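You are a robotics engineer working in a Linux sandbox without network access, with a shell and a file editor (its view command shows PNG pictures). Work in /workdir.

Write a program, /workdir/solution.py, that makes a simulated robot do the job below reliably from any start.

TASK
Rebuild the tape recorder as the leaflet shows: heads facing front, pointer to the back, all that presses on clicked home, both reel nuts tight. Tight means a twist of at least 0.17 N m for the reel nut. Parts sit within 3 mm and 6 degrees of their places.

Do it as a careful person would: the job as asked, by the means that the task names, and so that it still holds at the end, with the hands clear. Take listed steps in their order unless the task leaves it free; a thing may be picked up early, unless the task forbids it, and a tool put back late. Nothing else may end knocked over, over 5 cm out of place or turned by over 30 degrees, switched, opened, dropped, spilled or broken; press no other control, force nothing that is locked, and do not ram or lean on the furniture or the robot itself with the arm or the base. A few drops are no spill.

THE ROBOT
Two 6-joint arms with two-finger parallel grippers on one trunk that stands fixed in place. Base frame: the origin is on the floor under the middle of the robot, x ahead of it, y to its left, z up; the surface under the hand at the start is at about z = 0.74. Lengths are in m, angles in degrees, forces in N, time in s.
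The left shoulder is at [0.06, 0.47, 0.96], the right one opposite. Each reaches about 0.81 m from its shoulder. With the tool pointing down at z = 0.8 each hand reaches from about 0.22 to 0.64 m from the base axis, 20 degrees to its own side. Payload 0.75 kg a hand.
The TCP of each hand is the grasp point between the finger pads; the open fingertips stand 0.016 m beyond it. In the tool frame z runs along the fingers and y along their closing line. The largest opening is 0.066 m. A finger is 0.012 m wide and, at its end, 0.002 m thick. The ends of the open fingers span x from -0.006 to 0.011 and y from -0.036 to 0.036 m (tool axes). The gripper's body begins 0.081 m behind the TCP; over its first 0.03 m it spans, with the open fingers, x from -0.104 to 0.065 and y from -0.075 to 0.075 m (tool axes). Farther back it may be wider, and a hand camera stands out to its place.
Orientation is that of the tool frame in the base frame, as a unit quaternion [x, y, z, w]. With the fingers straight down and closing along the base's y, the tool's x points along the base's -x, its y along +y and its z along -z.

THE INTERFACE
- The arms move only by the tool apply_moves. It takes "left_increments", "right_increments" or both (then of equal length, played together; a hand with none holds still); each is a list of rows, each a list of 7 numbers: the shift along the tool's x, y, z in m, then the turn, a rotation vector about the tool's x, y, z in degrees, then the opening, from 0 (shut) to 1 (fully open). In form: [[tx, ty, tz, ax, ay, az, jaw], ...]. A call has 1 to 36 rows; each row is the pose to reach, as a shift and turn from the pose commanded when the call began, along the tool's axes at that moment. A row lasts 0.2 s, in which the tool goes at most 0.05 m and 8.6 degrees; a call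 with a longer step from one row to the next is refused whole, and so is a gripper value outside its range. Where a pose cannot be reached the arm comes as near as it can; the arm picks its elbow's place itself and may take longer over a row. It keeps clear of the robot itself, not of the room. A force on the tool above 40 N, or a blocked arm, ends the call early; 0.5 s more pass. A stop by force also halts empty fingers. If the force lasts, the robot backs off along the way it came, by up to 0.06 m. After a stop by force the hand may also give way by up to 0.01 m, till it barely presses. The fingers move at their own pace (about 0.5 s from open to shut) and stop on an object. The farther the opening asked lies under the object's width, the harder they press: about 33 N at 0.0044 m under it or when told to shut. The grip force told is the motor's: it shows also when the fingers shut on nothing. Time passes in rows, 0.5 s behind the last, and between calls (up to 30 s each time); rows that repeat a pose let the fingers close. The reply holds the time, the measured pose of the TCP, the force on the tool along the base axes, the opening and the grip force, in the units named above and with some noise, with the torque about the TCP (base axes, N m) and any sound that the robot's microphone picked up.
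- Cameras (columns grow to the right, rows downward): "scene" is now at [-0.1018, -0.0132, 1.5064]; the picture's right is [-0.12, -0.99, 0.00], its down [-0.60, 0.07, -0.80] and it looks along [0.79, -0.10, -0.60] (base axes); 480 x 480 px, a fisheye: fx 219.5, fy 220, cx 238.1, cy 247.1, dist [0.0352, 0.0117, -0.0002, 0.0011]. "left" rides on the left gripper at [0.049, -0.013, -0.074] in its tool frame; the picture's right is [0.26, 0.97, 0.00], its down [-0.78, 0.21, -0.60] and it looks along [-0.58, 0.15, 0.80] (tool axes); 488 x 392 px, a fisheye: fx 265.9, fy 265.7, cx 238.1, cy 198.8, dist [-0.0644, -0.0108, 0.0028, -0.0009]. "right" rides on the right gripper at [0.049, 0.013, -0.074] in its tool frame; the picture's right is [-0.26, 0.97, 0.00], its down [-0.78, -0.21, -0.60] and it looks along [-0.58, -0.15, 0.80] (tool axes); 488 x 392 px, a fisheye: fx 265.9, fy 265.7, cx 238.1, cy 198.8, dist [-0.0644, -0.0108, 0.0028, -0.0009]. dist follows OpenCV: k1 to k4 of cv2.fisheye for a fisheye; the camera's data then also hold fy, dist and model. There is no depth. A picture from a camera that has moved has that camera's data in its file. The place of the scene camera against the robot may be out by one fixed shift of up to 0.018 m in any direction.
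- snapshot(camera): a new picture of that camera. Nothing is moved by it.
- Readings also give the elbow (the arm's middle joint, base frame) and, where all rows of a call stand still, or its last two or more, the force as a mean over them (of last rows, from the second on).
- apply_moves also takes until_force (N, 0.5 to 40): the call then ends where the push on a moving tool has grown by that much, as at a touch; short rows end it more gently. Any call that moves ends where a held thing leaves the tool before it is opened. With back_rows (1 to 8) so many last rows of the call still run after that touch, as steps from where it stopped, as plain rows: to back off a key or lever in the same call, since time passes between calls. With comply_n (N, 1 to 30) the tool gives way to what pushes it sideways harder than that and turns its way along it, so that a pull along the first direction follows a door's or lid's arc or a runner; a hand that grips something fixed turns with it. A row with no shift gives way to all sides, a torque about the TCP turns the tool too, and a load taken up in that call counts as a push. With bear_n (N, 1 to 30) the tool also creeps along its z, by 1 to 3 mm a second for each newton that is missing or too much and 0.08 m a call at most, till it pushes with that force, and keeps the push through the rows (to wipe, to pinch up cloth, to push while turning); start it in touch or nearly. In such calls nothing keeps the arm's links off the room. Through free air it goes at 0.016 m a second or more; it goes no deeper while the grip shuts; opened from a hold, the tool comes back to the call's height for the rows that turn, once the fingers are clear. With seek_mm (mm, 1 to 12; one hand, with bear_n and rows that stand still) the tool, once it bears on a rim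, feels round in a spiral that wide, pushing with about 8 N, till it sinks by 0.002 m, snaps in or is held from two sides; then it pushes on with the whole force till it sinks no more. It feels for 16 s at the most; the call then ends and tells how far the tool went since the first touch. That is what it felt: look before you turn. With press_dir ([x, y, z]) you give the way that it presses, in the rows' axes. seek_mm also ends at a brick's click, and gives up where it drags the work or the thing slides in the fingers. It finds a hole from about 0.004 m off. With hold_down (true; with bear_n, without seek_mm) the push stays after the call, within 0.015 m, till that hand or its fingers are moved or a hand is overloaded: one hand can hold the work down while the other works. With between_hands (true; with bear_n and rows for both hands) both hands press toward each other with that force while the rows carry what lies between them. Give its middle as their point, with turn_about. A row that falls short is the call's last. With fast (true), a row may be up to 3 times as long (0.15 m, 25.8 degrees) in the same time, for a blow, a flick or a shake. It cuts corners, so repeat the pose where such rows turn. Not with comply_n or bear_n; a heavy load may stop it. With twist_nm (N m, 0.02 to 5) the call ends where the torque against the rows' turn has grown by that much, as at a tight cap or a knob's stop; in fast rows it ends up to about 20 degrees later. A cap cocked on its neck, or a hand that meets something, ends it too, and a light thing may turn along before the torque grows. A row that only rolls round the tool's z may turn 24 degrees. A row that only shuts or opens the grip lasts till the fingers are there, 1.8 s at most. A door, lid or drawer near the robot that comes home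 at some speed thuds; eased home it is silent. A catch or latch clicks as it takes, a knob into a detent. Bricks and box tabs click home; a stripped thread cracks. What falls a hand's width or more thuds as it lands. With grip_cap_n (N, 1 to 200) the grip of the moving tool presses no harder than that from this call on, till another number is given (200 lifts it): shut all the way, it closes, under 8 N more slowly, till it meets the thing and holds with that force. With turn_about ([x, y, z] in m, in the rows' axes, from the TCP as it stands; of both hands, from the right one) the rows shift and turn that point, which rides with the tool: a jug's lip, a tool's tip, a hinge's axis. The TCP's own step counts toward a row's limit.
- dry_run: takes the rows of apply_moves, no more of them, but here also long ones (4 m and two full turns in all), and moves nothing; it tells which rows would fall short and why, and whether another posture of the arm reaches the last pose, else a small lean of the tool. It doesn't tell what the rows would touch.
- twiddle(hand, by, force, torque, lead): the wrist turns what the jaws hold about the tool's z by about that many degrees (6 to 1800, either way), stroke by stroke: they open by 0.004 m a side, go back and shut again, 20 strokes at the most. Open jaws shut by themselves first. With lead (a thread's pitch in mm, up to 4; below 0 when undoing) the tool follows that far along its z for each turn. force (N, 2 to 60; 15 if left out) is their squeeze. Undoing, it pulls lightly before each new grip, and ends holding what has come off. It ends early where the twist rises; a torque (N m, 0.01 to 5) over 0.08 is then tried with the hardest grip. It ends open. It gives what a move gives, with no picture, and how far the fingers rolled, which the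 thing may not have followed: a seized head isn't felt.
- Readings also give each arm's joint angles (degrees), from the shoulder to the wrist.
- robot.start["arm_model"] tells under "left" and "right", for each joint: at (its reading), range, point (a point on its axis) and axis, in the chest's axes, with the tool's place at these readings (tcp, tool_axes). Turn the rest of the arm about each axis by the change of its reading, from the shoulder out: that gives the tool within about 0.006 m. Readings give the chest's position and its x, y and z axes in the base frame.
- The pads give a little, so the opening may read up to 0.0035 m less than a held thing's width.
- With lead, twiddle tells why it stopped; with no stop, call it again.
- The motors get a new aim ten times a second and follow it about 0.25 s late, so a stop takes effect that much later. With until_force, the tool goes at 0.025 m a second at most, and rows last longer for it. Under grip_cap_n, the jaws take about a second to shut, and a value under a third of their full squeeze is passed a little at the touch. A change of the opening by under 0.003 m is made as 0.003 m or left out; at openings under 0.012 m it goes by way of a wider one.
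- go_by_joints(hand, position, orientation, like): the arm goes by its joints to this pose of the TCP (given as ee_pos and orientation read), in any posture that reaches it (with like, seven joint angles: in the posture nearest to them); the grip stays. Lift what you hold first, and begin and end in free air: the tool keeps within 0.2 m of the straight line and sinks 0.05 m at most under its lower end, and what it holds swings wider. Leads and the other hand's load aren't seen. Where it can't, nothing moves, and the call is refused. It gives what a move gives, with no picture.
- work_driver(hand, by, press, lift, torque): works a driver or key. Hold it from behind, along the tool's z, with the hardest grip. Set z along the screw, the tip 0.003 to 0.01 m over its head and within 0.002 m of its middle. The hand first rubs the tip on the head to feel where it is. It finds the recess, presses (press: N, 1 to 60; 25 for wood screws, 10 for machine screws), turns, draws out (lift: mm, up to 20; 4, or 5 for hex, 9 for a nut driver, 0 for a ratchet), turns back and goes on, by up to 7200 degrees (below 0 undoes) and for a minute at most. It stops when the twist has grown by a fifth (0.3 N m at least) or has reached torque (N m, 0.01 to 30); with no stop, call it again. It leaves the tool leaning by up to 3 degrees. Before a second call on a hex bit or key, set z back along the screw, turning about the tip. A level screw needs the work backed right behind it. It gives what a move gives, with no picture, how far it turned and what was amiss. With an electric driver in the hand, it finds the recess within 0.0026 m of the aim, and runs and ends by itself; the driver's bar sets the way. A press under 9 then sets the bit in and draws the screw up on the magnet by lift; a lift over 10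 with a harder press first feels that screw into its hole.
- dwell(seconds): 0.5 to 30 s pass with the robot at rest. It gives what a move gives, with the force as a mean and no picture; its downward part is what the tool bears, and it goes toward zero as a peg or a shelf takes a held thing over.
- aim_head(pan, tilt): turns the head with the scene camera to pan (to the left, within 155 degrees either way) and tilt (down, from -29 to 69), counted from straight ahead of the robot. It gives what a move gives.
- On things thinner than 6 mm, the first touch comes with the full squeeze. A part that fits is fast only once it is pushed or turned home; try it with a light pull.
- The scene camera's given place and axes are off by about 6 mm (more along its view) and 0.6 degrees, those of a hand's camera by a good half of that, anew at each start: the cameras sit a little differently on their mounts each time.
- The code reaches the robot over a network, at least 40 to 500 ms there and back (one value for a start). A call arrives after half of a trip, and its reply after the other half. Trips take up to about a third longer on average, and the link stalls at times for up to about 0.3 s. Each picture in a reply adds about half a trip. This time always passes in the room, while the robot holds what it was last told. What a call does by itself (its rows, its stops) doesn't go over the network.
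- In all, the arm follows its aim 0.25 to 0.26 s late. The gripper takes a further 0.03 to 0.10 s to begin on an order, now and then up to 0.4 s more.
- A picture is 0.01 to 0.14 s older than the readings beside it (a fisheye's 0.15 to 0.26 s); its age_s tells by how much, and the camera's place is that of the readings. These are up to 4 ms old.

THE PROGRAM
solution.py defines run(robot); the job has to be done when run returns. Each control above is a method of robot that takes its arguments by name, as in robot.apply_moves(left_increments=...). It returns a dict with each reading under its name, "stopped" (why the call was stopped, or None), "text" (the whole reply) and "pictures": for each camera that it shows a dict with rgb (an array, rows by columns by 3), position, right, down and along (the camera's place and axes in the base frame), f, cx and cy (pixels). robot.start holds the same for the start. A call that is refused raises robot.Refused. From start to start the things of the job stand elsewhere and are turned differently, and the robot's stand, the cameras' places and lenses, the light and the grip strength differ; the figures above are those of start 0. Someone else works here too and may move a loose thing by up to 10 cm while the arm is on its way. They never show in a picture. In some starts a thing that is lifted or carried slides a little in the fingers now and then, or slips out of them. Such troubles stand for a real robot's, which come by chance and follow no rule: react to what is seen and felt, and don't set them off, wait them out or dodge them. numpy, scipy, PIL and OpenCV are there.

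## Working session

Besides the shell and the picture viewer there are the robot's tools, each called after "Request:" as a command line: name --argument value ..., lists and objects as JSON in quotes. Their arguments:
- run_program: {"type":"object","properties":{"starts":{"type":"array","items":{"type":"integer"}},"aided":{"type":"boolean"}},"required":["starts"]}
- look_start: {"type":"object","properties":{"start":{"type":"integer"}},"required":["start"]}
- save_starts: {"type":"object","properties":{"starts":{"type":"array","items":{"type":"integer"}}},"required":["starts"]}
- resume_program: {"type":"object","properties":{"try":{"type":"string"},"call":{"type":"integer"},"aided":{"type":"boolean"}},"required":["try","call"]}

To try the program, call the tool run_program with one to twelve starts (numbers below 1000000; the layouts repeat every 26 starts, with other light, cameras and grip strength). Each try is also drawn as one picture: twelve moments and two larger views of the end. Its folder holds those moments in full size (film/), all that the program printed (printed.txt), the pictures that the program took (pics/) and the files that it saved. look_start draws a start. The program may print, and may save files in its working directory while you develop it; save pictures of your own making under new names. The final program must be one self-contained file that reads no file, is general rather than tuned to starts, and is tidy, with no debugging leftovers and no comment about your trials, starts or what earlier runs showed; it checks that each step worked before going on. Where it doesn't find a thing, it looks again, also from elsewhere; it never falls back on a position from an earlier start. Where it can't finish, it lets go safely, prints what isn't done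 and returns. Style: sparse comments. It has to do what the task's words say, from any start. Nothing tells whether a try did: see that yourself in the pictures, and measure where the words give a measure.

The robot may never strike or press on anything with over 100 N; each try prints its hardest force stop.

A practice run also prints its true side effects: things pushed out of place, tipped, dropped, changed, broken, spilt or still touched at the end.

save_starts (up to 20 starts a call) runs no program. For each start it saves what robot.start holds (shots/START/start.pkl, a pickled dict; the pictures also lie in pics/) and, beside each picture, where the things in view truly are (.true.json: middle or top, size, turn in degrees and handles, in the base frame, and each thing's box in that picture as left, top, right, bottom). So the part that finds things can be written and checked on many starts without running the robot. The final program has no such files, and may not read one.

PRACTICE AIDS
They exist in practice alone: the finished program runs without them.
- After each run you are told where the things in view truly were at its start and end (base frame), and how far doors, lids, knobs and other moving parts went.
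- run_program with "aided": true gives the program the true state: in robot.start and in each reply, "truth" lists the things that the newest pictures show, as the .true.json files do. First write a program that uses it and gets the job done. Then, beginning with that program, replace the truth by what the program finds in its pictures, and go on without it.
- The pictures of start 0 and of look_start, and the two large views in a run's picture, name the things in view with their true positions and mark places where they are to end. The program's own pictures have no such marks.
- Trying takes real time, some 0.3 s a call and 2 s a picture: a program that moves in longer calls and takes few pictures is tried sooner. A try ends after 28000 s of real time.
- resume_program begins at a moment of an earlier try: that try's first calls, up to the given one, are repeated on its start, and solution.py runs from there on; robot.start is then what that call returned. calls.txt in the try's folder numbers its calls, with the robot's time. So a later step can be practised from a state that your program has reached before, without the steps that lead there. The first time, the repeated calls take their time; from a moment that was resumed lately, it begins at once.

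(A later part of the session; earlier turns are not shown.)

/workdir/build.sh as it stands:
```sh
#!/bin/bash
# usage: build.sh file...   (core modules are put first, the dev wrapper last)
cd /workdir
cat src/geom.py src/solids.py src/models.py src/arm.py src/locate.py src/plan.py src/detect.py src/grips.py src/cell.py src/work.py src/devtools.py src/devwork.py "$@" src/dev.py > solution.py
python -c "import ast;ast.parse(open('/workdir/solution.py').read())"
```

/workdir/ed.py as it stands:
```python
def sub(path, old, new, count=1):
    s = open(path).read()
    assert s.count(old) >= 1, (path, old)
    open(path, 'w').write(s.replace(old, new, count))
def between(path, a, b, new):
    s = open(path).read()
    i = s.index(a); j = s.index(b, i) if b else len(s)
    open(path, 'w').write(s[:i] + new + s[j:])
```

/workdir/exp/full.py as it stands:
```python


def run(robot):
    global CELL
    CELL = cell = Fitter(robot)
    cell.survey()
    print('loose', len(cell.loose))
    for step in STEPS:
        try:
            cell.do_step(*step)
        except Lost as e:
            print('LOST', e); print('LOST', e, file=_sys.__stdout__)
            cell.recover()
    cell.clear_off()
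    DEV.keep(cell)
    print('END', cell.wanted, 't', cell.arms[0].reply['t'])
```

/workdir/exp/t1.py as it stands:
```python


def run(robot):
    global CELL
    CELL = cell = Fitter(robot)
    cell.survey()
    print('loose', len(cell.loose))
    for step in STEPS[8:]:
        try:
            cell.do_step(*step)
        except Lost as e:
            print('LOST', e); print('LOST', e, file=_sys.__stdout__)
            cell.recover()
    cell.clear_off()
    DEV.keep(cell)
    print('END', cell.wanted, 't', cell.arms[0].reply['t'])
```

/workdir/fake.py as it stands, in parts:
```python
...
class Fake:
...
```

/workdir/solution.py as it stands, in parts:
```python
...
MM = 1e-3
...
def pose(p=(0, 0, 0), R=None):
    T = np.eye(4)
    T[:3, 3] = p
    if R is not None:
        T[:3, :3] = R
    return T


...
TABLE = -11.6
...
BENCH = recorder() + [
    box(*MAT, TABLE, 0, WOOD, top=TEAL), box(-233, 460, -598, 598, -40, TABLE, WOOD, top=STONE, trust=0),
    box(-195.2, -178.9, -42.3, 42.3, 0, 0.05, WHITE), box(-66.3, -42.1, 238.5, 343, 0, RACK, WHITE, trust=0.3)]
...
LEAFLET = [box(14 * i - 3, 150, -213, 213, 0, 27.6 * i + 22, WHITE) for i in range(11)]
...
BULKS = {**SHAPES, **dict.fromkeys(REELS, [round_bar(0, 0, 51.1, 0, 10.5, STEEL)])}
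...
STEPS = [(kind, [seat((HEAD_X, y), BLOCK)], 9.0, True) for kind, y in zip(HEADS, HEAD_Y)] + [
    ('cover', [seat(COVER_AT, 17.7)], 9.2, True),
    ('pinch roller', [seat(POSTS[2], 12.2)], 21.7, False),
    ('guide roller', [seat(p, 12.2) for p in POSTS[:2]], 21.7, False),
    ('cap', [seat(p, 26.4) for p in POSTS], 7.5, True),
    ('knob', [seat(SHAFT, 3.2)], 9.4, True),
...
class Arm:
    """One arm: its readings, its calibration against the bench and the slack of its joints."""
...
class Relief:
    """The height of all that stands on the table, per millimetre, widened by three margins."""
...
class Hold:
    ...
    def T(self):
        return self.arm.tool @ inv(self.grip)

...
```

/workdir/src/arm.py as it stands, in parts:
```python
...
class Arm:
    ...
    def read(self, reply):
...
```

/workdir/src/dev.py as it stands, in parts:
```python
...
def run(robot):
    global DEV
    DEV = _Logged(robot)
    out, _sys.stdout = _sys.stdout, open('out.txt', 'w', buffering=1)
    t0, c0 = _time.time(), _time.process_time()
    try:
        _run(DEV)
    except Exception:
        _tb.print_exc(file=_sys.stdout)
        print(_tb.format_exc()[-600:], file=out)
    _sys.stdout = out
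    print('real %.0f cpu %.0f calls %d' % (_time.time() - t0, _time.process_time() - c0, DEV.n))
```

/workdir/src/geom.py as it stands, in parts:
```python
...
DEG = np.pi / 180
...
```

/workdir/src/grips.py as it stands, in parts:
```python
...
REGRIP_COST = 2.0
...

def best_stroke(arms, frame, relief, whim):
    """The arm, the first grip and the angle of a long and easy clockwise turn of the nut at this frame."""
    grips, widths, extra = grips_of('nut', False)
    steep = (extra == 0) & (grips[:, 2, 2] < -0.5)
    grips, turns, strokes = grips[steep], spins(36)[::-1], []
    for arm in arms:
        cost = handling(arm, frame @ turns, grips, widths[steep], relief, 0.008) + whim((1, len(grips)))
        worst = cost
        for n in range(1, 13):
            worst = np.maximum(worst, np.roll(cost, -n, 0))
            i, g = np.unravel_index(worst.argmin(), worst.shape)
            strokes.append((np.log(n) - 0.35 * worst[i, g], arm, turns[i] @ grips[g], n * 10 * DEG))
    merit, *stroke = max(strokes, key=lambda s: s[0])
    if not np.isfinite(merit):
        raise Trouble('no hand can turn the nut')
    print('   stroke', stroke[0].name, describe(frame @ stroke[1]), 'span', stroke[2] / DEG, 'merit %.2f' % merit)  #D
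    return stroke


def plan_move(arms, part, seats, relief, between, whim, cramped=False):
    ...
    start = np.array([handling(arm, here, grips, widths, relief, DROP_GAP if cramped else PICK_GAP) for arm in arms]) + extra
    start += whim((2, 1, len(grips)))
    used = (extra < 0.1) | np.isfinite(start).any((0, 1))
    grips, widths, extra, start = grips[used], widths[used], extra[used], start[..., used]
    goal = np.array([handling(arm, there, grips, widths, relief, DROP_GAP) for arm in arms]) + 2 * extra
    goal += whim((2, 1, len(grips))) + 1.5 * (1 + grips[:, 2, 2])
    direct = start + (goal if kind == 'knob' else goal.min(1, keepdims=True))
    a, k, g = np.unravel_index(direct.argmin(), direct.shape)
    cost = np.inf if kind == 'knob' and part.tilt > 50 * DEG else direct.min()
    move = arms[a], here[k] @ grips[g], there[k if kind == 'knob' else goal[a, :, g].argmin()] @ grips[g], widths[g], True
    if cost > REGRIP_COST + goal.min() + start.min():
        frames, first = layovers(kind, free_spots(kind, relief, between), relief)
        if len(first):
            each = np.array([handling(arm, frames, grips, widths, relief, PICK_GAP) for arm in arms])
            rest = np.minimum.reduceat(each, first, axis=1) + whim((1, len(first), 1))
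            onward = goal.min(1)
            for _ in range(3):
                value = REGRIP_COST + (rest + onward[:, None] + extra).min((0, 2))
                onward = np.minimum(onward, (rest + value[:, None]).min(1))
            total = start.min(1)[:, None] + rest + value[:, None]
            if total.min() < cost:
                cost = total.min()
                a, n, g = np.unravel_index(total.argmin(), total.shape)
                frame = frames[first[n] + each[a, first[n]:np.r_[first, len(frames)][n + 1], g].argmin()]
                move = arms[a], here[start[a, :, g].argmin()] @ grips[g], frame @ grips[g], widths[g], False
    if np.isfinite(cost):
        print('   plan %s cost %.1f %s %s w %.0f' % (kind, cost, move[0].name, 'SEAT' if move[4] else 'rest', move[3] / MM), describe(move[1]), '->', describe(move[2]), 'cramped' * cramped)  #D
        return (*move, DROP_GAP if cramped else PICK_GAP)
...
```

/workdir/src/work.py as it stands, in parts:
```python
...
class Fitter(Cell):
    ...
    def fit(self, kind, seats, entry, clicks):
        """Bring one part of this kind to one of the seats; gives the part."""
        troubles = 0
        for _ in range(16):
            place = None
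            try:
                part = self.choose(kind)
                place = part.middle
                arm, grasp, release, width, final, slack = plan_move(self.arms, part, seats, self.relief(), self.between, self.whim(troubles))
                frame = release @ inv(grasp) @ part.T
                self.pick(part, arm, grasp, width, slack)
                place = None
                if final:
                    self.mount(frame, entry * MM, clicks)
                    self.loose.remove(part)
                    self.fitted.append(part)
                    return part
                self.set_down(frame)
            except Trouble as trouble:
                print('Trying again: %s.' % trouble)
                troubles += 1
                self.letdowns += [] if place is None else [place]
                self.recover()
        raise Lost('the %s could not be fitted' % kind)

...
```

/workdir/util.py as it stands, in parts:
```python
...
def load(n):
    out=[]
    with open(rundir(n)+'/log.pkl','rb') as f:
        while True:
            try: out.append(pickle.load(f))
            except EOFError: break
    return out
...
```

```bash
cd /workdir && awk '/===== knob/,/===== platform/' /tmp/fk_start0/out.txt | grep -vE "look|travel" | cut -c1-170 | head -30; awk '/===== nut/,/Trying/' /tmp/fk_start0/out.txt | grep -vE "look|travel" | cut -c1-170 | tail -12
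```

```text
===== knob
      found 4074 lead 0.70 knob at [-211.1  -60.4   -0.5] yaw -70 tilt 90 TRUE off [-1.4 -0.6  0.2] yaw 177 tilt 90
   plan knob cost 6.1 left rest w 22 [-212  -60   -1] hd -4 lean +0 -> [-161 -140   11] hd 0 lean +0 
      sighted 0.84 [ 0.1 -0.1 -0.1 -0.  -0.  -0.2] knob at [-211.   -60.5   -0.6] yaw -15 tilt 90 TRUE off [-1.5 -0.5  0.3] yaw 177 tilt 90
300 t549 l at the grasp [-0.1 -0.1  0. ] F [0. 0. 0.] open 33.0 
      refit 0.88 [-0.1  0.   0.5  0.1 -0.1  0.1]
      refit 0.88 [-0.   0.   0.1  0.1 -0.   0. ]
308 t560 l set down [ 0.3  0.1 -0.9] F [0. 0. 0.] open 21.3 
      found 4481 lead 0.29 knob at [-159.9 -139.9   11.1] yaw 57 tilt 90 TRUE off [-52.6  78.9 -11.4] yaw 177 tilt 90
   plan knob cost 6.2 left rest w 22 [-161 -140   11] hd 0 lean +0 -> [-161  -90   11] hd 0 lean +0 
      sighted 0.83 [-0.1  0.  -0.1 -0.  -0.   0.1] knob at [-160.  -139.9   10.9] yaw -0 tilt 90 TRUE off [-52.5  78.9 -11.2] yaw 177 tilt 90
320 t579 l at the grasp [0.1 0.  0. ] F [0. 0. 0.] open 33.0 
      refit 0.86 [-0.3 -0.1  0.8 -0.1 -0.1 -0.1]
      refit 0.88 [ 0.  -0.  -0.1 -0.1 -0.  -0. ]
328 t590 l set down [ 0.1 -0.  -0.9] F [0. 0. 0.] open 21.3 
      found 4335 lead 0.33 knob at [-160.2  -90.    11.1] yaw 22 tilt 90 TRUE off [-52.3  29.  -11.4] yaw 177 tilt 90
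   plan knob cost 6.1 left rest w 22 [-161  -90   11] hd 0 lean +0 -> [-161 -140   11] hd 0 lean +0 
      sighted 0.84 [-0.1 -0.1 -0.1 -0.  -0.   0.1] knob at [-160.4  -90.1   11. ] yaw -6 tilt 90 TRUE off [-52.1  29.1 -11.3] yaw 177 tilt 90
340 t610 l at the grasp [ 0. -0.  0.] F [0. 0. 0.] open 33.0 
      refit 0.86 [-0.3  0.   0.8 -0.1 -0.1  0. ]
      refit 0.88 [-0.   0.   0.  -0.1 -0.   0. ]
348 t620 l set down [-0.  -0.1 -0.9] F [0. 0. 0.] open 21.3 
      found 4503 lead 0.30 knob at [-160.3 -140.1   11.1] yaw 75 tilt 90 TRUE off [-52.2  79.1 -11.4] yaw 177 tilt 90
   plan knob cost 6.2 left rest w 22 [-161 -140   11] hd 0 lean +0 -> [-161  -90   11] hd 0 lean +0 
      sighted 0.83 [-0.1  0.  -0.1  0.  -0.   0.1] knob at [-160.4 -140.1   10.9] yaw 5 tilt 90 TRUE off [-52.1  79.1 -11.2] yaw 177 tilt 90
360 t640 l at the grasp [0.2 0.1 0. ] F [0. 0. 0.] open 33.0 
      refit 0.86 [-0.3 -0.   0.8 -0.1 -0.2 -0.1]
      refit 0.88 [-0.  -0.   0.   0.1 -0.  -0. ]
368 t650 l set down [ 0.4  0.2 -0.9] F [0. 0. 0.] open 21.3 
      found 4361 lead 0.31 knob at [-159.9  -89.9   11.1] yaw -95 tilt 90 TRUE off [-52.6  28.9 -11.4] yaw 177 tilt 90
      nut seen 0.76 dz -6.6 nut at [51.5 67.2 93.1] yaw 160 tilt 0 TRUE off [-196.  -287.2  -86.4] yaw 0 tilt 0
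817 t1461 l at the grasp [-0.1 -0.1  0.1] F [0. 0. 0.] open 33.4 
819 t1467 l stroke 19 turned 120 off [-0.1 -0.1 -0.5 -0.   0.  -0. ] torque [ 1. -1.  2.] F [0. 0. 0.] open 23.7 
821 t1472 l at the grasp [-0.1 -0.1  0. ] F [0. 0. 0.] open 33.4 
823 t1477 l stroke 20 turned 120 off [-0.1 -0.1 -0.5 -0.   0.  -0. ] torque [ 1. -1.  2.] F [0. 0. 0.] open 23.7 
825 t1483 l at the grasp [-0.1 -0.1  0. ] F [0. 0. 0.] open 33.4 
827 t1488 l stroke 21 turned 120 off [-0.1 -0.1 -0.5 -0.   0.  -0. ] torque [ 1. -1.  2.] F [0. 0. 0.] open 23.7 
829 t1494 l at the grasp [-0.1 -0.1 -0. ] F [0. 0. 0.] open 33.4 
831 t1499 l stroke 22 turned 120 off [-0.1 -0.1 -0.5 -0.   0.  -0. ] torque [ 1. -1.  2.] F [0. 0. 0.] open 23.7 
833 t1504 l at the grasp [-0.1 -0.1  0. ] F [0. 0. 0.] open 33.4 
834 t1505 l shut F [0. 0. 0.] open 0.0 
Trying again: the fingers did not get hold of the nut.
```

```bash
cd /workdir && python - <<'EOF'
from ed import *
sub('src/grips.py', '''            onward = goal.min(1)
            for _ in range(3):
                value = REGRIP_COST + (rest + onward[:, None] + extra).min((0, 2))
                onward = np.minimum(onward, (rest + value[:, None]).min(1))
''', '''            onward = goal.min(1, keepdims=True) + np.where(unoriented(kind, frames[first]), np.inf, 0)[:, None]
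            for _ in range(3):
                value = REGRIP_COST + (rest + onward + extra).min((0, 2))
                onward = np.minimum(onward, (rest + value[:, None]).min(1, keepdims=True))
''')
sub('src/grips.py', "    cost = np.inf if kind == 'knob' and part.tilt > 50 * DEG else direct.min()\n", "    cost = np.inf if unoriented(kind, T) else direct.min()\n")
sub('src/grips.py', "def best_stroke(", '''def unoriented(kind, frames):
    """The knob has to stand before its pointer can be read."""
    return (kind == 'knob') & (frames[..., 2, 2] < 0.65)


def best_stroke(''')
sub('src/work.py', '''        troubles = 0
        for _ in range(16):
            place = None''', '''        troubles = 0
        for move in range(16):
            place, whim = None, self.whim(max(troubles, move - 3))''')
sub('src/work.py', "self.between, self.whim(troubles))\n                frame", "self.between, whim)\n                frame")
EOF
sed 's/for step in STEPS:/for step in STEPS[7:8]:/' exp/full.py > exp/t1.py; ./build.sh exp/t1.py; export OMP_NUM_THREADS=1 OPENBLAS_NUM_THREADS=1; timeout 530 python -u fake2.py 0 2>&1 | tail -15 | cut -c1-200; grep -E "plan|Trying|LOST" /tmp/fk_start0/out.txt | cut -c1-170; cat t_plan.py | head -40
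```

```text
real 80 cpu 79 calls 100
sim t 197.8
   plan knob cost 7.8 left rest w 22 [-212  -60   -1] hd -5 lean -4 -> [-120  319   11] hd 89 lean -4 
   plan knob cost 5.7 left rest w 22 [-120  319   11] hd 90 lean +44 -> [-140  280   10] hd 59 lean -45 
   plan knob cost 0.1 left SEAT w 22 [-140  280   10] hd -94 lean -4 -> [-86 112  81] hd 25 lean -4 
from t_id import *
import fake
LEAF=pickle.load(open('leaf.pkl','rb'))
import os
if not os.path.exists('found.pkl'):
    F={}
    for s in S9:
        V=[v for v in noted((9,s))[:16] if v.info['support']>.5]; S=[Sight(v,[(LEAFLET,LEAF[s])]) for v in V]
        P=find_parts(S,list(SHAPES),hints=[np.array([*p,16])*MM for p in STANDS+SLOTS]); P=sort_out(P,[k for k,ss,_,_ in STEPS for _ in ss])
        F[s]=[p.options if p.options[0][2]==p.kind else [(p.evidence,p.T,p.kind)] for p in P]
    pickle.dump(F,open('found.pkl','wb'))
F=pickle.load(open('found.pkl','rb'))
for s in map(int,sys.argv[1:]):
    f=fake.Fake(s,globals()); arms=[Arm(f,h,pose(origin(s))) for h in ('left','right')]
    loose=[Part(o) for o in F[s]]; fitted=[]; print('start',s,origin(s)/MM)
    for kind,seats,entry,click in STEPS:
        seats=list(seats)
        while seats:
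            p=next(p for p in loose if p.kind==kind)
            for i in range(5):
                R=Relief([(BENCH,np.eye(4)),(LEAFLET,LEAF[s])]+[q.placed for q in loose+fitted]); t=time.time()
                try: a,G,D,w,final,_=plan_move(arms,p,seats,R,-origin(s)[1],np.zeros)
                except Trouble as e: print('   FAIL',e,p.middle/MM,p.tilt/DEG); p.T=seats[0]; break
                if time.time()-t>6: print('   slow',time.time()-t)
                p.T=D@inv(G)@p.T
                if final: break
            loose.remove(p); fitted.append(p); seats.pop(int(np.argmin([np.linalg.norm(S[:3,3]-p.T[:3,3]) for S in seats])))
```

```bash
cd /workdir && ./build.sh exp/full.py && cat > t_bs.py <<'EOF'
import pickle, numpy as np, fake
G={}; exec(open('/workdir/solution.py').read(),G); globals().update({k:v for k,v in G.items() if k not in ('__name__',)})
f=fake.Fake(0,G); LEAF=pickle.load(open('leaf.pkl','rb'))
print(np.array([np.r_[T[:2,3]*1000,np.degrees(np.arctan2(T[1,0],T[0,0]))] for T in LEAF.values()]).round().T)
fitted=[(BULKS[k],s) for k,ss,_,_ in STEPS for s in ss]
for x in (.4765,.5265):
  for y in (-.075,0,.075,.125):
    arms=[Arm(f,h,pose([x,y,.7513])) for h in ('left','right')]
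    R=Relief([(BENCH,np.eye(4)),(LEAFLET,pose([.22,0,TABLE*MM]))]+fitted); print(x,y)
    for s in STEPS[-1][1]:
        try: best_stroke(arms,s,R,np.zeros)
        except Trouble as e: print(e)
EOF
OMP_NUM_THREADS=1 timeout 300 python -u t_bs.py | cut -c1-200
```

```text
[[232. 238. 270. 222. 252. 240. 240. 208. 260. 220. 242. 200.]
 [-25.  10.  18. -12. -45. -10.  12.  10. -45.  45.  32.  30.]
 [  9.  -3.  -8.   3.  14.   2. -10.   9.  11.  -7.  -3.  -2.]]
0.4765 -0.075
   stroke right [ 52  68 108] hd 90 lean +35 span 90.0 merit 1.51
   stroke right [ 52 -68 108] hd 100 lean +4 span 119.99999999999999 merit 2.26
0.4765 0
   stroke left [ 52  68 108] hd 20 lean +25 span 119.99999999999999 merit 1.96
   stroke right [ 52 -68 108] hd 100 lean +29 span 119.99999999999999 merit 1.98
0.4765 0.075
   stroke left [ 52  68 108] hd 20 lean +4 span 119.99999999999999 merit 2.25
   stroke left [ 52 -68 108] hd 0 lean +35 span 90.0 merit 1.50
0.4765 0.125
   stroke left [ 52  68 108] hd 29 lean +0 span 119.99999999999999 merit 2.27
   stroke left [ 52 -68 108] hd 10 lean +25 span 100.0 merit 1.86
0.5265 -0.075
   stroke right [ 52  68 108] hd 70 lean +45 span 59.99999999999999 merit 0.94
   stroke right [ 52 -68 108] hd 90 lean +25 span 119.99999999999999 merit 2.01
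0.5265 0
   stroke left [ 52  68 108] hd 0 lean +35 span 80.0 merit 1.47
   stroke right [ 52 -68 108] hd 80 lean +35 span 80.0 merit 1.49
0.5265 0.075
   stroke left [ 52  68 108] hd 29 lean +25 span 119.99999999999999 merit 2.00
   stroke left [ 52 -68 108] hd -10 lean +45 span 59.99999999999999 merit 0.92
0.5265 0.125
   stroke left [ 52  68 108] hd 29 lean +10 span 119.99999999999999 merit 2.19
   stroke left [ 52 -68 108] hd 0 lean +35 span 80.0 merit 1.42
```

```bash
cd /workdir && python - <<'EOF'
from ed import *
sub('src/dev.py', "    print('real %.0f cpu %.0f calls %d' % (_time.time() - t0, _time.process_time() - c0, DEV.n))", "    import resource\n    print('real %.0f cpu %.0f calls %d rss %d' % (_time.time() - t0, _time.process_time() - c0, DEV.n, resource.getrusage(resource.RUSAGE_SELF).ru_maxrss / 1024))")
EOF
./build.sh exp/full.py
df -h /workdir | tail -1; du -sh runs; free -m
```

```text
/dev/vda        252G  3.3G   78G   5% /
1.5G	runs
               total        used        free      shared  buff/cache   available
Mem:            3984         352        3396          13         459        3631
Swap:              0           0           0
```

Request:
run_program --starts '[104,131,106,133,110,138,115,142,117,144,121,149]' --aided true

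```text
start 104: the program ran to its end; ended at 1497 s after 804 calls; force stops 0; side effects: none; picture: runs/014_start104/film.png
truly, at the start (base frame, m): guide roller middle [0.326, 0.126, 0.758], turned 139.0 degrees; rubber pinch roller middle [0.386, -0.134, 0.758], turned -13.0 degrees; reel platform middle [0.603, 0.327, 0.757], turned -5.0 degrees; reel platform middle [0.305, -0.246, 0.757], turned -42.0 degrees; red tape reel middle [0.543, 0.443, 0.765], turned -110.0 degrees; empty silver reel middle [0.543, -0.193, 0.765], turned -70.0 degrees; black erase head middle [0.447, 0.417, 0.759], turned 32.0 degrees; red record head middle [0.422, 0.377, 0.766], turned -90.0 degrees; blue play head middle [0.422, 0.453, 0.766], turned -90.0 degrees; head cover middle [0.291, 0.285, 0.758], turned -101.0 degrees; roller cap middle [0.527, -0.061, 0.756], turned 76.0 degrees; roller cap middle [0.311, 0.014, 0.756], turned -33.0 degrees; roller cap middle [0.448, -0.236, 0.756], turned -58.0 degrees; speed knob middle [0.264, 0.064, 0.751], turned 87.0 degrees; reel nut middle [0.332, -0.095, 0.758], turned -90.0 degrees; reel nut middle [0.332, -0.157, 0.758], turned -90.0 degrees
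truly, at the end (base frame, m): guide roller middle [0.447, 0.241, 0.838], turned 104.0 degrees; reel platform middle [0.529, 0.193, 0.827], turned -63.0 degrees; reel platform middle [0.529, 0.057, 0.827], turned -121.0 degrees; red tape reel middle [0.53, 0.193, 0.838], turned -120.0 degrees; empty silver reel middle [0.529, 0.058, 0.838], turned 37.0 degrees; head cover middle [0.425, 0.133, 0.845], turned -90.0 degrees; roller cap middle [0.447, 0.241, 0.851], turned -20.0 degrees; speed knob middle [0.391, 0.237, 0.831], turned -87.0 degrees; reel nut middle [0.529, 0.193, 0.851], turned 2.0 degrees; reel nut middle [0.529, 0.057, 0.851], turned -63.0 degrees; tape recorder deck middle [0.477, 0.125, 0.803], turned -90.0 degrees; teal job board middle [0.447, 0.125, 0.753], turned -90.0 degrees
real 3032 cpu 122 calls 804 rss 502

start 131: the program ran to its end; ended at 1735 s after 888 calls; force stops 0; side effects: none; picture: runs/014_start131/film.png
truly, at the start (base frame, m): guide roller middle [0.608, -0.214, 0.758], turned -19.0 degrees; guide roller middle [0.418, -0.202, 0.758], turned 85.0 degrees; rubber pinch roller middle [0.268, -0.194, 0.753], turned 154.0 degrees; reel platform middle [0.552, 0.179, 0.757], turned -90.0 degrees; reel platform middle [0.373, -0.366, 0.757], turned -55.0 degrees; red tape reel middle [0.543, 0.293, 0.765], turned -110.0 degrees; empty silver reel middle [0.543, -0.343, 0.765], turned -70.0 degrees; black erase head middle [0.422, 0.265, 0.766], turned -90.0 degrees; red record head middle [0.422, 0.227, 0.766], turned -90.0 degrees; blue play head middle [0.397, 0.307, 0.759], turned 25.0 degrees; head cover middle [0.287, 0.219, 0.758], turned -88.0 degrees; roller cap middle [0.33, 0.003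, 0.756], turned -62.0 degrees; roller cap middle [0.278, -0.253, 0.756], turned 12.0 degrees; roller cap middle [0.281, -0.073, 0.756], turned -29.0 degrees; speed knob middle [0.253, 0.094, 0.751], turned 50.0 degrees; reel nut middle [0.332, -0.245, 0.758], turned -90.0 degrees
truly, at the end (base frame, m): guide roller middle [0.448, 0.091, 0.838], turned -19.0 degrees; guide roller middle [0.448, -0.14, 0.838], turned 46.0 degrees; rubber pinch roller middle [0.41, -0.105, 0.838], turned 129.0 degrees; reel platform middle [0.531, 0.043, 0.827], turned -47.0 degrees; reel platform middle [0.531, -0.092, 0.827], turned -168.0 degrees; red tape reel middle [0.531, 0.044, 0.838], turned -87.0 degrees; empty silver reel middle [0.53, -0.093, 0.838], turned -177.0 degrees; head cover middle [0.426, -0.016, 0.845], turned 90.0 degrees; roller cap middle [0.448, 0.092, 0.851], turned -100.0 degrees; roller cap middle [0.41, -0.105, 0.851], turned 14.0 degrees; roller cap middle [0.448, -0.14, 0.851], turned -37.0 degrees; speed knob middle [0.392, 0.087, 0.831], turned -86.0 degrees; reel nut middle [0.53, -0.092, 0.851], turned 5.0 degrees; reel nut middle [0.53, 0.044, 0.851], turned -21.0 degrees
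real 3517 cpu 125 calls 888 rss 476

start 106: the program ran to its end; ended at 1703 s after 891 calls; force stops 0; side effects: none; picture: runs/014_start106/film.png
truly, at the start (base frame, m): guide roller middle [0.373, -0.125, 0.758], turned 89.0 degrees; guide roller middle [0.375, -0.308, 0.758], turned -63.0 degrees; rubber pinch roller middle [0.319, -0.187, 0.754], turned 98.0 degrees; reel platform middle [0.653, 0.237, 0.757], turned -86.0 degrees; reel platform middle [0.706, -0.148, 0.746], turned 137.0 degrees; red tape reel middle [0.593, 0.343, 0.765], turned -110.0 degrees; empty silver reel middle [0.593, -0.293, 0.765], turned -70.0 degrees; black erase head middle [0.472, 0.315, 0.766], turned -90.0 degrees; red record head middle [0.472, 0.277, 0.766], turned -90.0 degrees; blue play head middle [0.472, 0.353, 0.766], turned -90.0 degrees; head cover middle [0.374, 0.147, 0.758], turned 87.0 degrees; roller cap middle [0.318, 0.022, 0.747], turned 81.0 degrees; roller cap middle [0.303, -0.122, 0.745], turned 77.0 degrees; roller cap middle [0.492, -0.332, 0.756], turned 25.0 degrees; speed knob middle [0.31, 0.268, 0.751], turned -99.0 degrees; reel nut middle [0.4, -0.184, 0.758], turned 97.0 degrees
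truly, at the end (base frame, m): guide roller middle [0.498, 0.141, 0.838], turned 12.0 degrees; rubber pinch roller middle [0.46, -0.055, 0.838], turned -52.0 degrees; reel platform middle [0.58, 0.093, 0.827], turned -97.0 degrees; reel platform middle [0.58, -0.043, 0.827], turned 170.0 degrees; red tape reel middle [0.581, 0.094, 0.838], turned -41.0 degrees; empty silver reel middle [0.58, -0.042, 0.838], turned -87.0 degrees; head cover middle [0.476, 0.033, 0.845], turned -90.0 degrees; roller cap middle [0.498, 0.141, 0.851], turned 139.0 degrees; speed knob middle [0.442, 0.137, 0.831], turned -91.0 degrees; reel nut middle [0.58, -0.043, 0.851], turned -41.0 degrees; reel nut middle [0.58, 0.093, 0.851], turned -156.0 degrees
real 3293 cpu 117 calls 891 rss 462

start 133: the program ran to its end; ended at 1674 s after 953 calls; force stops 0; side effects: none; picture: runs/014_start133/film.png
truly, at the start (base frame, m): guide roller middle [0.414, -0.205, 0.758], turned -157.0 degrees; guide roller middle [0.382, -0.07, 0.758], turned 125.0 degrees; rubber pinch roller middle [0.526, -0.248, 0.758], turned -112.0 degrees; reel platform middle [0.602, 0.179, 0.757], turned -90.0 degrees; reel platform middle [0.684, -0.23, 0.753], turned 179.0 degrees; red tape reel middle [0.592, 0.293, 0.765], turned -110.0 degrees; empty silver reel middle [0.593, -0.343, 0.765], turned -70.0 degrees; black erase head middle [0.472, 0.265, 0.766], turned -90.0 degrees; red record head middle [0.472, 0.227, 0.766], turned -90.0 degrees; blue play head middle [0.472, 0.303, 0.766], turned -90.0 degrees; head cover middle [0.37, 0.151, 0.758], turned 97.0 degrees; roller cap middle [0.363, -0.013, 0.756], turned 12.0 degrees; roller cap middle [0.302, -0.37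, 0.745], turned -134.0 degrees; roller cap middle [0.358, -0.401, 0.756], turned 123.0 degrees; speed knob middle [0.304, 0.121, 0.749], turned 177.0 degrees; reel nut middle [0.37, -0.227, 0.758], turned 127.0 degrees
truly, at the end (base frame, m): guide roller middle [0.498, 0.091, 0.838], turned 72.0 degrees; reel platform middle [0.58, 0.043, 0.827], turned -84.0 degrees; reel platform middle [0.579, -0.093, 0.827], turned -125.0 degrees; red tape reel middle [0.58, 0.043, 0.838], turned -88.0 degrees; empty silver reel middle [0.58, -0.093, 0.838], turned -132.0 degrees; head cover middle [0.476, -0.017, 0.845], turned 90.0 degrees; roller cap middle [0.498, 0.091, 0.851], turned 25.0 degrees; reel nut middle [0.58, -0.093, 0.851], turned -76.0 degrees; reel nut middle [0.58, 0.043, 0.851], turned 148.0 degrees
real 3442 cpu 111 calls 953 rss 425

start 110: the program ran to its end; ended at 2120 s after 1055 calls; force stops 0; side effects: none; picture: runs/014_start110/film.png
truly, at the start (base frame, m): guide roller middle [0.448, -0.259, 0.758], turned 33.0 degrees; guide roller middle [0.302, -0.127, 0.747], turned -164.0 degrees; rubber pinch roller middle [0.396, -0.374, 0.753], turned 125.0 degrees; reel platform middle [0.602, 0.229, 0.757], turned -90.0 degrees; reel platform middle [0.321, -0.223, 0.755], turned 93.0 degrees; red tape reel middle [0.593, 0.343, 0.765], turned -110.0 degrees; empty silver reel middle [0.593, -0.293, 0.765], turned -70.0 degrees; black erase head middle [0.472, 0.315, 0.766], turned -90.0 degrees; red record head middle [0.472, 0.277, 0.766], turned -90.0 degrees; blue play head middle [0.472, 0.353, 0.766], turned -90.0 degrees; head cover middle [0.352, 0.223, 0.758], turned -120.0 degrees; roller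 cap middle [0.724, -0.336, 0.745], turned 155.0 degrees; roller cap middle [0.6, -0.187, 0.756], turned -180.0 degrees; roller cap middle [0.346, -0.322, 0.756], turned 48.0 degrees; speed knob middle [0.479, 0.436, 0.751], turned 1.0 degrees; reel nut middle [0.382, -0.195, 0.758], turned -90.0 degrees
truly, at the end (base frame, m): guide roller middle [0.498, 0.14, 0.838], turned 151.0 degrees; rubber pinch roller middle [0.459, -0.055, 0.838], turned -105.0 degrees; reel platform middle [0.579, 0.093, 0.827], turned -41.0 degrees; red tape reel middle [0.58, 0.093, 0.838], turned -90.0 degrees; empty silver reel middle [0.58, -0.043, 0.838], turned -86.0 degrees; black erase head middle [0.475, 0.063, 0.834], turned -90.0 degrees; head cover middle [0.475, 0.033, 0.845], turned 90.0 degrees; roller cap middle [0.497, 0.141, 0.851], turned 114.0 degrees; speed knob middle [0.441, 0.137, 0.831], turned -86.0 degrees
LOST the nut cannot be made out
real 3464 cpu 196 calls 1055 rss 419

start 138: the program ran to its end; ended at 3004 s after 1201 calls; force stops 0; side effects: none; picture: runs/014_start138/film.png
truly, at the start (base frame, m): guide roller middle [0.262, 0.108, 0.747], turned 116.0 degrees; guide roller middle [0.439, -0.081, 0.758], turned 3.0 degrees; rubber pinch roller middle [0.267, -0.098, 0.753], turned -40.0 degrees; reel platform middle [0.314, 0.255, 0.757], turned 3.0 degrees; reel platform middle [0.607, -0.088, 0.757], turned -3.0 degrees; red tape reel middle [0.543, 0.443, 0.765], turned -110.0 degrees; empty silver reel middle [0.543, -0.193, 0.765], turned -70.0 degrees; black erase head middle [0.422, 0.415, 0.766], turned -90.0 degrees; red record head middle [0.422, 0.377, 0.766], turned -90.0 degrees; head cover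 middle [0.355, 0.466, 0.758], turned -105.0 degrees; roller cap middle [0.289, -0.026, 0.756], turned -56.0 degrees; roller cap middle [0.344, -0.189, 0.756], turned 52.0 degrees; speed knob middle [0.265, 0.392, 0.754], turned -16.0 degrees; reel nut middle [0.315, -0.076, 0.758], turned -57.0 degrees; reel nut middle [0.314, -0.147, 0.758], turned 114.0 degrees; tape recorder deck middle [0.477, 0.125, 0.803], turned -90.0 degrees
truly, at the end (base frame, m): guide roller middle [0.448, 0.241, 0.838], turned 89.0 degrees; rubber pinch roller middle [0.409, 0.045, 0.838], turned 176.0 degrees; reel platform middle [0.529, 0.192, 0.827], turned -4.0 degrees; reel platform middle [0.529, 0.056, 0.827], turned 11.0 degrees; red tape reel middle [0.53, 0.192, 0.838], turned -120.0 degrees; empty silver reel middle [0.529, 0.057, 0.838], turned 30.0 degrees; head cover middle [0.425, 0.133, 0.845], turned 90.0 degrees; roller cap middle [0.647, 0.068, 0.745], turned -94.0 degrees; roller cap middle [0.448, 0.241, 0.851], turned -16.0 degrees; speed knob middle [0.384, 0.223, 0.83], turned -129.0 degrees; reel nut middle [0.53, 0.192, 0.853], turned 86.0 degrees; reel nut middle [0.314, -0.147, 0.758], turned 114.0 degrees; tape recorder deck middle [0.477, 0.125, 0.803], turned -90.0 degrees; teal job board middle [0.447, 0.125, 0.753], turned -90.0 degrees; tape recorder leaflet middle [0.809, 0.119, 0.873], turned -88.0 degrees
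LOST the cap could not be fitted
LOST the knob cannot be made out
^^^^^^^^^^
  File "solution.py", line 589, in follow
    done = self.send(aims, [self.jaw if jaw is None else jaw] * len(aims), **options)
  File "solution.py", line 559, in send
    self.read(self.robot.apply_moves(**{self.name + '_increments': np.round(rows, 6).tolist()}, **options))
              ~~~~~~~~~~~~~~~~~~~~~~^^^^^^^^^^^^^^^^^^^^^^^^^^^^^^^^^^^^^^^^^^^^^^^^^^^^^^^^^^^^^^^^^^^^^^
  File "solution.py", line 2197, in call
    if res.get('t', 0) > globals().get('T_LIMIT', 3000): raise _TimeUp()
                                                         ^^^^^^^^^^^^^^^
<run_path>._TimeUp

real 4241 cpu 250 calls 1201 rss 456

start 115: the program ran to its end; ended at 2088 s after 1120 calls; force stops 4, the hardest at 42 N; side effects: none; picture: runs/014_start115/film.png
truly, at the start (base frame, m): guide roller middle [0.474, -0.187, 0.758], turned 129.0 degrees; guide roller middle [0.341, -0.174, 0.758], turned 94.0 degrees; rubber pinch roller middle [0.695, -0.14, 0.747], turned -43.0 degrees; reel platform middle [0.346, 0.224, 0.757], turned -14.0 degrees; reel platform middle [0.346, 0.03, 0.757], turned -148.0 degrees; red tape reel middle [0.593, 0.393, 0.765], turned -110.0 degrees; empty silver reel middle [0.593, -0.243, 0.765], turned -70.0 degrees; red record head middle [0.454, 0.305, 0.759], turned -133.0 degrees; head cover middle [0.406, 0.43, 0.758], turned -93.0 degrees; roller cap middle [0.44, -0.311, 0.756], turned 145.0 degrees; roller cap middle [0.677, -0.357, 0.745], turned -93.0 degrees; roller cap middle [0.407, -0.168, 0.756], turned -45.0 degrees; speed knob middle [0.493, 0.449, 0.76], turned 100.0 degrees; reel nut middle [0.363, -0.134, 0.758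], turned 58.0 degrees; reel nut middle [0.382, -0.207, 0.758], turned -90.0 degrees; tape recorder deck middle [0.527, 0.075, 0.803], turned -90.0 degrees
truly, at the end (base frame, m): guide roller middle [0.498, -0.041, 0.838], turned -74.0 degrees; reel platform middle [0.58, 0.143, 0.827], turned 98.0 degrees; reel platform middle [0.58, 0.007, 0.827], turned 142.0 degrees; red tape reel middle [0.58, 0.142, 0.838], turned -177.0 degrees; empty silver reel middle [0.58, 0.007, 0.838], turned 6.0 degrees; head cover middle [0.476, 0.083, 0.845], turned -90.0 degrees; roller cap middle [0.498, -0.041, 0.851], turned -54.0 degrees; speed knob middle [0.442, 0.187, 0.831], turned -85.0 degrees; reel nut middle [0.58, 0.143, 0.851], turned -25.0 degrees; reel nut middle [0.58, 0.007, 0.851], turned 50.0 degrees
real 3861 cpu 136 calls 1120 rss 459

start 142: the program ran to its end; ended at 2883 s after 1488 calls; force stops 0; side effects: none; picture: runs/014_start142/film.png
truly, at the start (base frame, m): guide roller middle [0.344, -0.081, 0.758], turned 79.0 degrees; guide roller middle [0.447, -0.315, 0.758], turned -55.0 degrees; rubber pinch roller middle [0.318, -0.278, 0.753], turned -116.0 degrees; reel platform middle [0.47, 0.341, 0.752], turned -57.0 degrees; reel platform middle [0.333, -0.417, 0.757], turned 0.0 degrees; red tape reel middle [0.593, 0.243, 0.765], turned -110.0 degrees; empty silver reel middle [0.593, -0.393, 0.765], turned -70.0 degrees; black erase head middle [0.472, 0.215, 0.766], turned -90.0 degrees; red record head middle [0.472, 0.177, 0.766], turned -90.0 degrees; blue play head middle [0.456, 0.276, 0.759], turned -78.0 degrees; head cover middle [0.362, 0.162, 0.758], turned -23.0 degrees; roller cap middle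 [0.428, -0.402, 0.756], turned -78.0 degrees; roller cap middle [0.305, -0.222, 0.745], turned 9.0 degrees; speed knob middle [0.692, 0.249, 0.749], turned -78.0 degrees; reel nut middle [0.382, -0.295, 0.758], turned -90.0 degrees; reel nut middle [0.387, -0.368, 0.758], turned 112.0 degrees
truly, at the end (base frame, m): guide roller middle [0.497, 0.041, 0.838], turned 104.0 degrees; guide roller middle [0.498, -0.191, 0.838], turned -50.0 degrees; rubber pinch roller middle [0.459, -0.155, 0.838], turned -148.0 degrees; reel platform middle [0.58, -0.143, 0.827], turned -131.0 degrees; red tape reel middle [0.58, -0.006, 0.838], turned -73.0 degrees; empty silver reel middle [0.58, -0.143, 0.838], turned -150.0 degrees; head cover middle [0.476, -0.067, 0.845], turned -90.0 degrees; roller cap middle [0.498, -0.191, 0.851], turned -69.0 degrees; roller cap middle [0.428, -0.372, 0.758], turned -180.0 degrees; speed knob middle [0.442, 0.037, 0.831], turned -95.0 degrees; reel nut middle [0.58, -0.143, 0.851], turned -30.0 degrees; reel nut middle [0.58, -0.007, 0.851], turned -111.0 degrees
LOST the cap cannot be made out
real 5162 cpu 198 calls 1488 rss 524

start 117: the program ran to its end; ended at 1923 s after 931 calls; force stops 0; side effects: none; picture: runs/014_start117/film.png
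truly, at the start (base frame, m): guide roller middle [0.465, -0.14, 0.758], turned 33.0 degrees; guide roller middle [0.309, 0.005, 0.75], turned -89.0 degrees; rubber pinch roller middle [0.694, -0.129, 0.747], turned 170.0 degrees; reel platform middle [0.355, 0.133, 0.757], turned 81.0 degrees; reel platform middle [0.584, -0.125, 0.757], turned -144.0 degrees; red tape reel middle [0.592, 0.393, 0.765], turned -110.0 degrees; empty silver reel middle [0.593, -0.243, 0.765], turned -70.0 degrees; black erase head middle [0.472, 0.365, 0.766], turned -90.0 degrees; red record head middle [0.445, 0.326, 0.759], turned -68.0 degrees; blue play head middle [0.472, 0.403, 0.766], turned -90.0 degrees; head cover middle [0.368, 0.421, 0.758], turned -27.0 degrees; roller cap middle [0.389, 0.186, 0.756], turned -97.0 degrees; roller cap middle [0.318, -0.049, 0.745], turned 27.0 degrees; roller cap middle [0.454, -0.277, 0.756], turned -52.0 degrees; speed knob middle [0.356, 0.258, 0.76], turned 32.0 degrees; reel nut middle [0.382, -0.145, 0.758], turned -90.0 degrees
truly, at the end (base frame, m): guide roller middle [0.498, 0.191, 0.838], turned -75.0 degrees; reel platform middle [0.58, 0.143, 0.827], turned -39.0 degrees; reel platform middle [0.58, 0.007, 0.827], turned -175.0 degrees; red tape reel middle [0.581, 0.143, 0.838], turned -118.0 degrees; empty silver reel middle [0.581, 0.007, 0.838], turned -117.0 degrees; head cover middle [0.476, 0.083, 0.845], turned -90.0 degrees; roller cap middle [0.498, 0.191, 0.851], turned -122.0 degrees; reel nut middle [0.58, 0.143, 0.851], turned 123.0 degrees
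real 3736 cpu 113 calls 931 rss 463

start 144: the program ran to its end; ended at 1879 s after 903 calls; force stops 0; side effects: none; picture: runs/014_start144/film.png
truly, at the start (base frame, m): guide roller middle [0.342, -0.109, 0.758], turned 106.0 degrees; guide roller middle [0.544, -0.155, 0.758], turned -5.0 degrees; rubber pinch roller middle [0.694, -0.26, 0.747], turned 15.0 degrees; reel platform middle [0.362, 0.064, 0.757], turned -161.0 degrees; reel platform middle [0.321, -0.321, 0.755], turned -13.0 degrees; red tape reel middle [0.593, 0.343, 0.765], turned -110.0 degrees; empty silver reel middle [0.593, -0.293, 0.765], turned -70.0 degrees; black erase head middle [0.472, 0.315, 0.766], turned -90.0 degrees; red record head middle [0.472, 0.277, 0.766], turned -90.0 degrees; blue play head middle [0.488, 0.375, 0.759], turned -140.0 degrees; head cover middle [0.387, 0.244, 0.758], turned -34.0 degrees; roller cap middle [0.497, -0.301, 0.756], turned 180.0 degrees; roller cap middle [0.478, -0.362, 0.756], turned 49.0 degrees; roller cap middle [0.465, -0.193, 0.756], turned -40.0 degrees; speed knob middle [0.694, 0.337, 0.749], turned 100.0 degrees; reel nut middle [0.382, -0.195, 0.758], turned -90.0 degrees
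truly, at the end (base frame, m): guide roller middle [0.498, 0.141, 0.838], turned -150.0 degrees; rubber pinch roller middle [0.46, -0.055, 0.838], turned 40.0 degrees; reel platform middle [0.58, 0.093, 0.827], turned 97.0 degrees; reel platform middle [0.58, -0.043, 0.827], turned -134.0 degrees; red tape reel middle [0.581, 0.093, 0.838], turned -117.0 degrees; empty silver reel middle [0.58, -0.043, 0.838], turned -86.0 degrees; blue play head middle [0.476, 0.003, 0.834], turned -90.0 degrees; head cover middle [0.476, 0.033, 0.845], turned 90.0 degrees; roller cap middle [0.46, -0.055, 0.851], turned -156.0 degrees; roller cap middle [0.498, 0.141, 0.851], turned 25.0 degrees; speed knob middle [0.442, 0.137, 0.831], turned -94.0 degrees; reel nut middle [0.58, 0.093, 0.851], turned 117.0 degrees; reel nut middle [0.58, -0.043, 0.851], turned 3.0 degrees
real 3653 cpu 120 calls 903 rss 513

start 121: the program ran to its end; ended at 1956 s after 940 calls; force stops 0; side effects: none; picture: runs/014_start121/film.png
truly, at the start (base frame, m): guide roller middle [0.376, -0.137, 0.758], turned 11.0 degrees; guide roller middle [0.268, -0.204, 0.75], turned 90.0 degrees; rubber pinch roller middle [0.381, -0.288, 0.758], turned 178.0 degrees; reel platform middle [0.474, 0.271, 0.757], turned -103.0 degrees; reel platform middle [0.437, -0.237, 0.757], turned 90.0 degrees; red tape reel middle [0.543, 0.393, 0.765], turned -110.0 degrees; empty silver reel middle [0.543, -0.243, 0.765], turned -70.0 degrees; black erase head middle [0.434, 0.365, 0.766], turned -96.0 degrees; red record head middle [0.422, 0.327, 0.766], turned -90.0 degrees; head cover middle [0.356, 0.322, 0.758], turned 81.0 degrees; roller cap middle [0.327, 0.129, 0.756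], turned -33.0 degrees; roller cap middle [0.648, -0.158, 0.745], turned 80.0 degrees; roller cap middle [0.312, 0.075, 0.756], turned 61.0 degrees; speed knob middle [0.279, 0.42, 0.76], turned 168.0 degrees; reel nut middle [0.326, -0.164, 0.758], turned 125.0 degrees; reel nut middle [0.332, -0.207, 0.758], turned -90.0 degrees
truly, at the end (base frame, m): guide roller middle [0.447, -0.041, 0.838], turned -38.0 degrees; guide roller middle [0.268, -0.204, 0.75], turned 90.0 degrees; reel platform middle [0.529, 0.143, 0.827], turned -43.0 degrees; reel platform middle [0.529, 0.007, 0.827], turned -52.0 degrees; red tape reel middle [0.53, 0.143, 0.838], turned -60.0 degrees; empty silver reel middle [0.529, 0.007, 0.838], turned 35.0 degrees; head cover middle [0.425, 0.083, 0.845], turned 90.0 degrees; roller cap middle [0.447, -0.041, 0.851], turned 167.0 degrees; roller cap middle [0.447, 0.191, 0.851], turned 109.0 degrees; speed knob middle [0.391, 0.187, 0.831], turned -93.0 degrees; reel nut middle [0.529, 0.007, 0.851], turned -116.0 degrees; reel nut middle [0.529, 0.143, 0.851], turned -176.0 degrees; tape recorder deck middle [0.477, 0.075, 0.803], turned -90.0 degrees
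LOST the guide roller cannot be made out
real 3522 cpu 187 calls 940 rss 497

start 149: the program ran to its end; ended at 1822 s after 904 calls; force stops 0; side effects: none; picture: runs/014_start149/film.png
truly, at the start (base frame, m): guide roller middle [0.305, -0.089, 0.758], turned -103.0 degrees; guide roller middle [0.298, -0.236, 0.758], turned 94.0 degrees; rubber pinch roller middle [0.324, -0.352, 0.758], turned -4.0 degrees; reel platform middle [0.552, 0.179, 0.757], turned -90.0 degrees; reel platform middle [0.307, -0.45, 0.746], turned -176.0 degrees; red tape reel middle [0.543, 0.293, 0.765], turned -110.0 degrees; empty silver reel middle [0.543, -0.343, 0.765], turned -70.0 degrees; black erase head middle [0.422, 0.265, 0.766], turned -90.0 degrees; red record head middle [0.422, 0.227, 0.766], turned -90.0 degrees; blue play head middle [0.451, 0.307, 0.759], turned -79.0 degrees; head cover middle [0.339, 0.16, 0.758], turned -8.0 degrees; roller cap middle [0.493, -0.48, 0.745], turned 160.0 degrees; roller cap middle [0.42, -0.28, 0.756], turned -154.0 degrees; speed knob middle [0.324, 0.058, 0.76], turned -133.0 degrees; reel nut middle [0.332, -0.245, 0.758], turned -90.0 degrees; reel nut middle [0.332, -0.307, 0.758], turned -90.0 degrees
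truly, at the end (base frame, m): guide roller middle [0.448, -0.141, 0.838], turned -110.0 degrees; guide roller middle [0.448, 0.091, 0.838], turned 20.0 degrees; rubber pinch roller middle [0.409, -0.105, 0.838], turned 99.0 degrees; reel platform middle [0.53, 0.043, 0.827], turned -86.0 degrees; reel platform middle [0.53, -0.093, 0.827], turned -41.0 degrees; red tape reel middle [0.531, 0.043, 0.838], turned -72.0 degrees; empty silver reel middle [0.529, -0.092, 0.838], turned 4.0 degrees; head cover middle [0.426, -0.017, 0.845], turned -90.0 degrees; roller cap middle [0.448, 0.091, 0.851], turned 125.0 degrees; roller cap middle [0.448, -0.141, 0.851], turned -86.0 degrees; roller cap middle [0.41, -0.105, 0.851], turned -134.0 degrees; speed knob middle [0.392, 0.087, 0.831], turned -95.0 degrees; reel nut middle [0.53, 0.043, 0.851], turned -179.0 degrees; reel nut middle [0.53, -0.093, 0.851], turned 81.0 degrees
real 3437 cpu 118 calls 904 rss 503
```

```bash
cd /workdir && for d in runs/014_*; do echo "## $d"; awk '/=====/{k=$2" "$3} /Trying|LOST|Looking|TRAVEL CUT|END|loose /{print k": "$0}' $d/out.txt | cut -c1-130 | uniq -c | head -24; done
```

```text
## runs/014_start104
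      1 : loose 17
      1 nut : END [] t 1497.0
## runs/014_start106
      1 : loose 17
      1 cap : Trying again: the cap is not where it was.
      1 nut : END [] t 1702.9
## runs/014_start110
      1 : loose 16
      1 nut : Trying again: the nut is not on its post.
      1 nut : LOST the nut cannot be made out
      1 nut : END ['nut'] t 1941.6
## runs/014_start115
      1 : loose 17
      1 pinch roller: Trying again: the fingers did not get round the pinch roller.
      1 cap : Trying again: the cap does not go onto its post.
      1 cap : 529 t980 l TRAVEL CUT [ 10.   -4.6 113.9  -3.1  -0.7   1.4] F [ 3. -3.  2.] open 13.6 | stops so far: 1, the hardest at 42 N
      1 cap : 530 t982 l TRAVEL CUT [  7.2  -3.8 118.   -1.5  -0.    0.6] F [-2.  1.  2.] open 13.6 | stops so far: 2, the hardest at 42 N
      1 cap : 531 t984 l TRAVEL CUT [  8.9  -2.  123.   -2.1  -0.3   0.9] F [ 0. -1.  2.] open 13.6 | stops so far: 3, the hardest at 42 N
      1 nut : Trying again: the fingers did not get round the nut.
      1 nut : END [] t 2087.5
## runs/014_start117
      1 : loose 17
      2 nut : Trying again: the fingers did not get round the nut.
      1 nut : END [] t 1922.5
## runs/014_start121
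      1 : loose 17
      1 guide roller: Trying again: the guide roller is not where it was.
      1 guide roller: LOST the guide roller cannot be made out
      2 nut : Trying again: the fingers did not get round the nut.
      1 nut : END ['guide roller'] t 1955.4
## runs/014_start131
      1 : loose 17
      1 nut : END [] t 1734.6
## runs/014_start133
      1 : loose 17
      1 cap : Trying again: the fingers did not get round the cap.
      1 nut : Trying again: the fingers did not get round the nut.
      1 nut : END [] t 1673.5
## runs/014_start138
      1 : loose 16
     16 cap : Trying again: no hand can take the cap to its place.
      1 cap : LOST the cap could not be fitted
      1 knob : Trying again: the knob is not on its post.
      1 knob : LOST the knob cannot be made out
## runs/014_start142
      1 : loose 17
      1 cap : Trying again: the cap does not go onto its post.
      3 cap : Trying again: the cap is not where it was.
      1 cap : LOST the cap cannot be made out
      1 platform : Trying again: the platform does not go home.
      1 nut : Trying again: the fingers did not get round the nut.
      1 nut : Trying again: the nut does not get tight.
      1 nut : END ['cap'] t 2882.8
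## runs/014_start144
      1 : loose 17
      1 red reel: Trying again: the part slipped out of the fingers.
      1 nut : END [] t 1878.4
## runs/014_start149
      1 : loose 17
      1 silver reel: Trying again: the part slipped out of the fingers.
      1 nut : Trying again: the fingers did not get hold of the nut.
      1 nut : END [] t 1822.2
```

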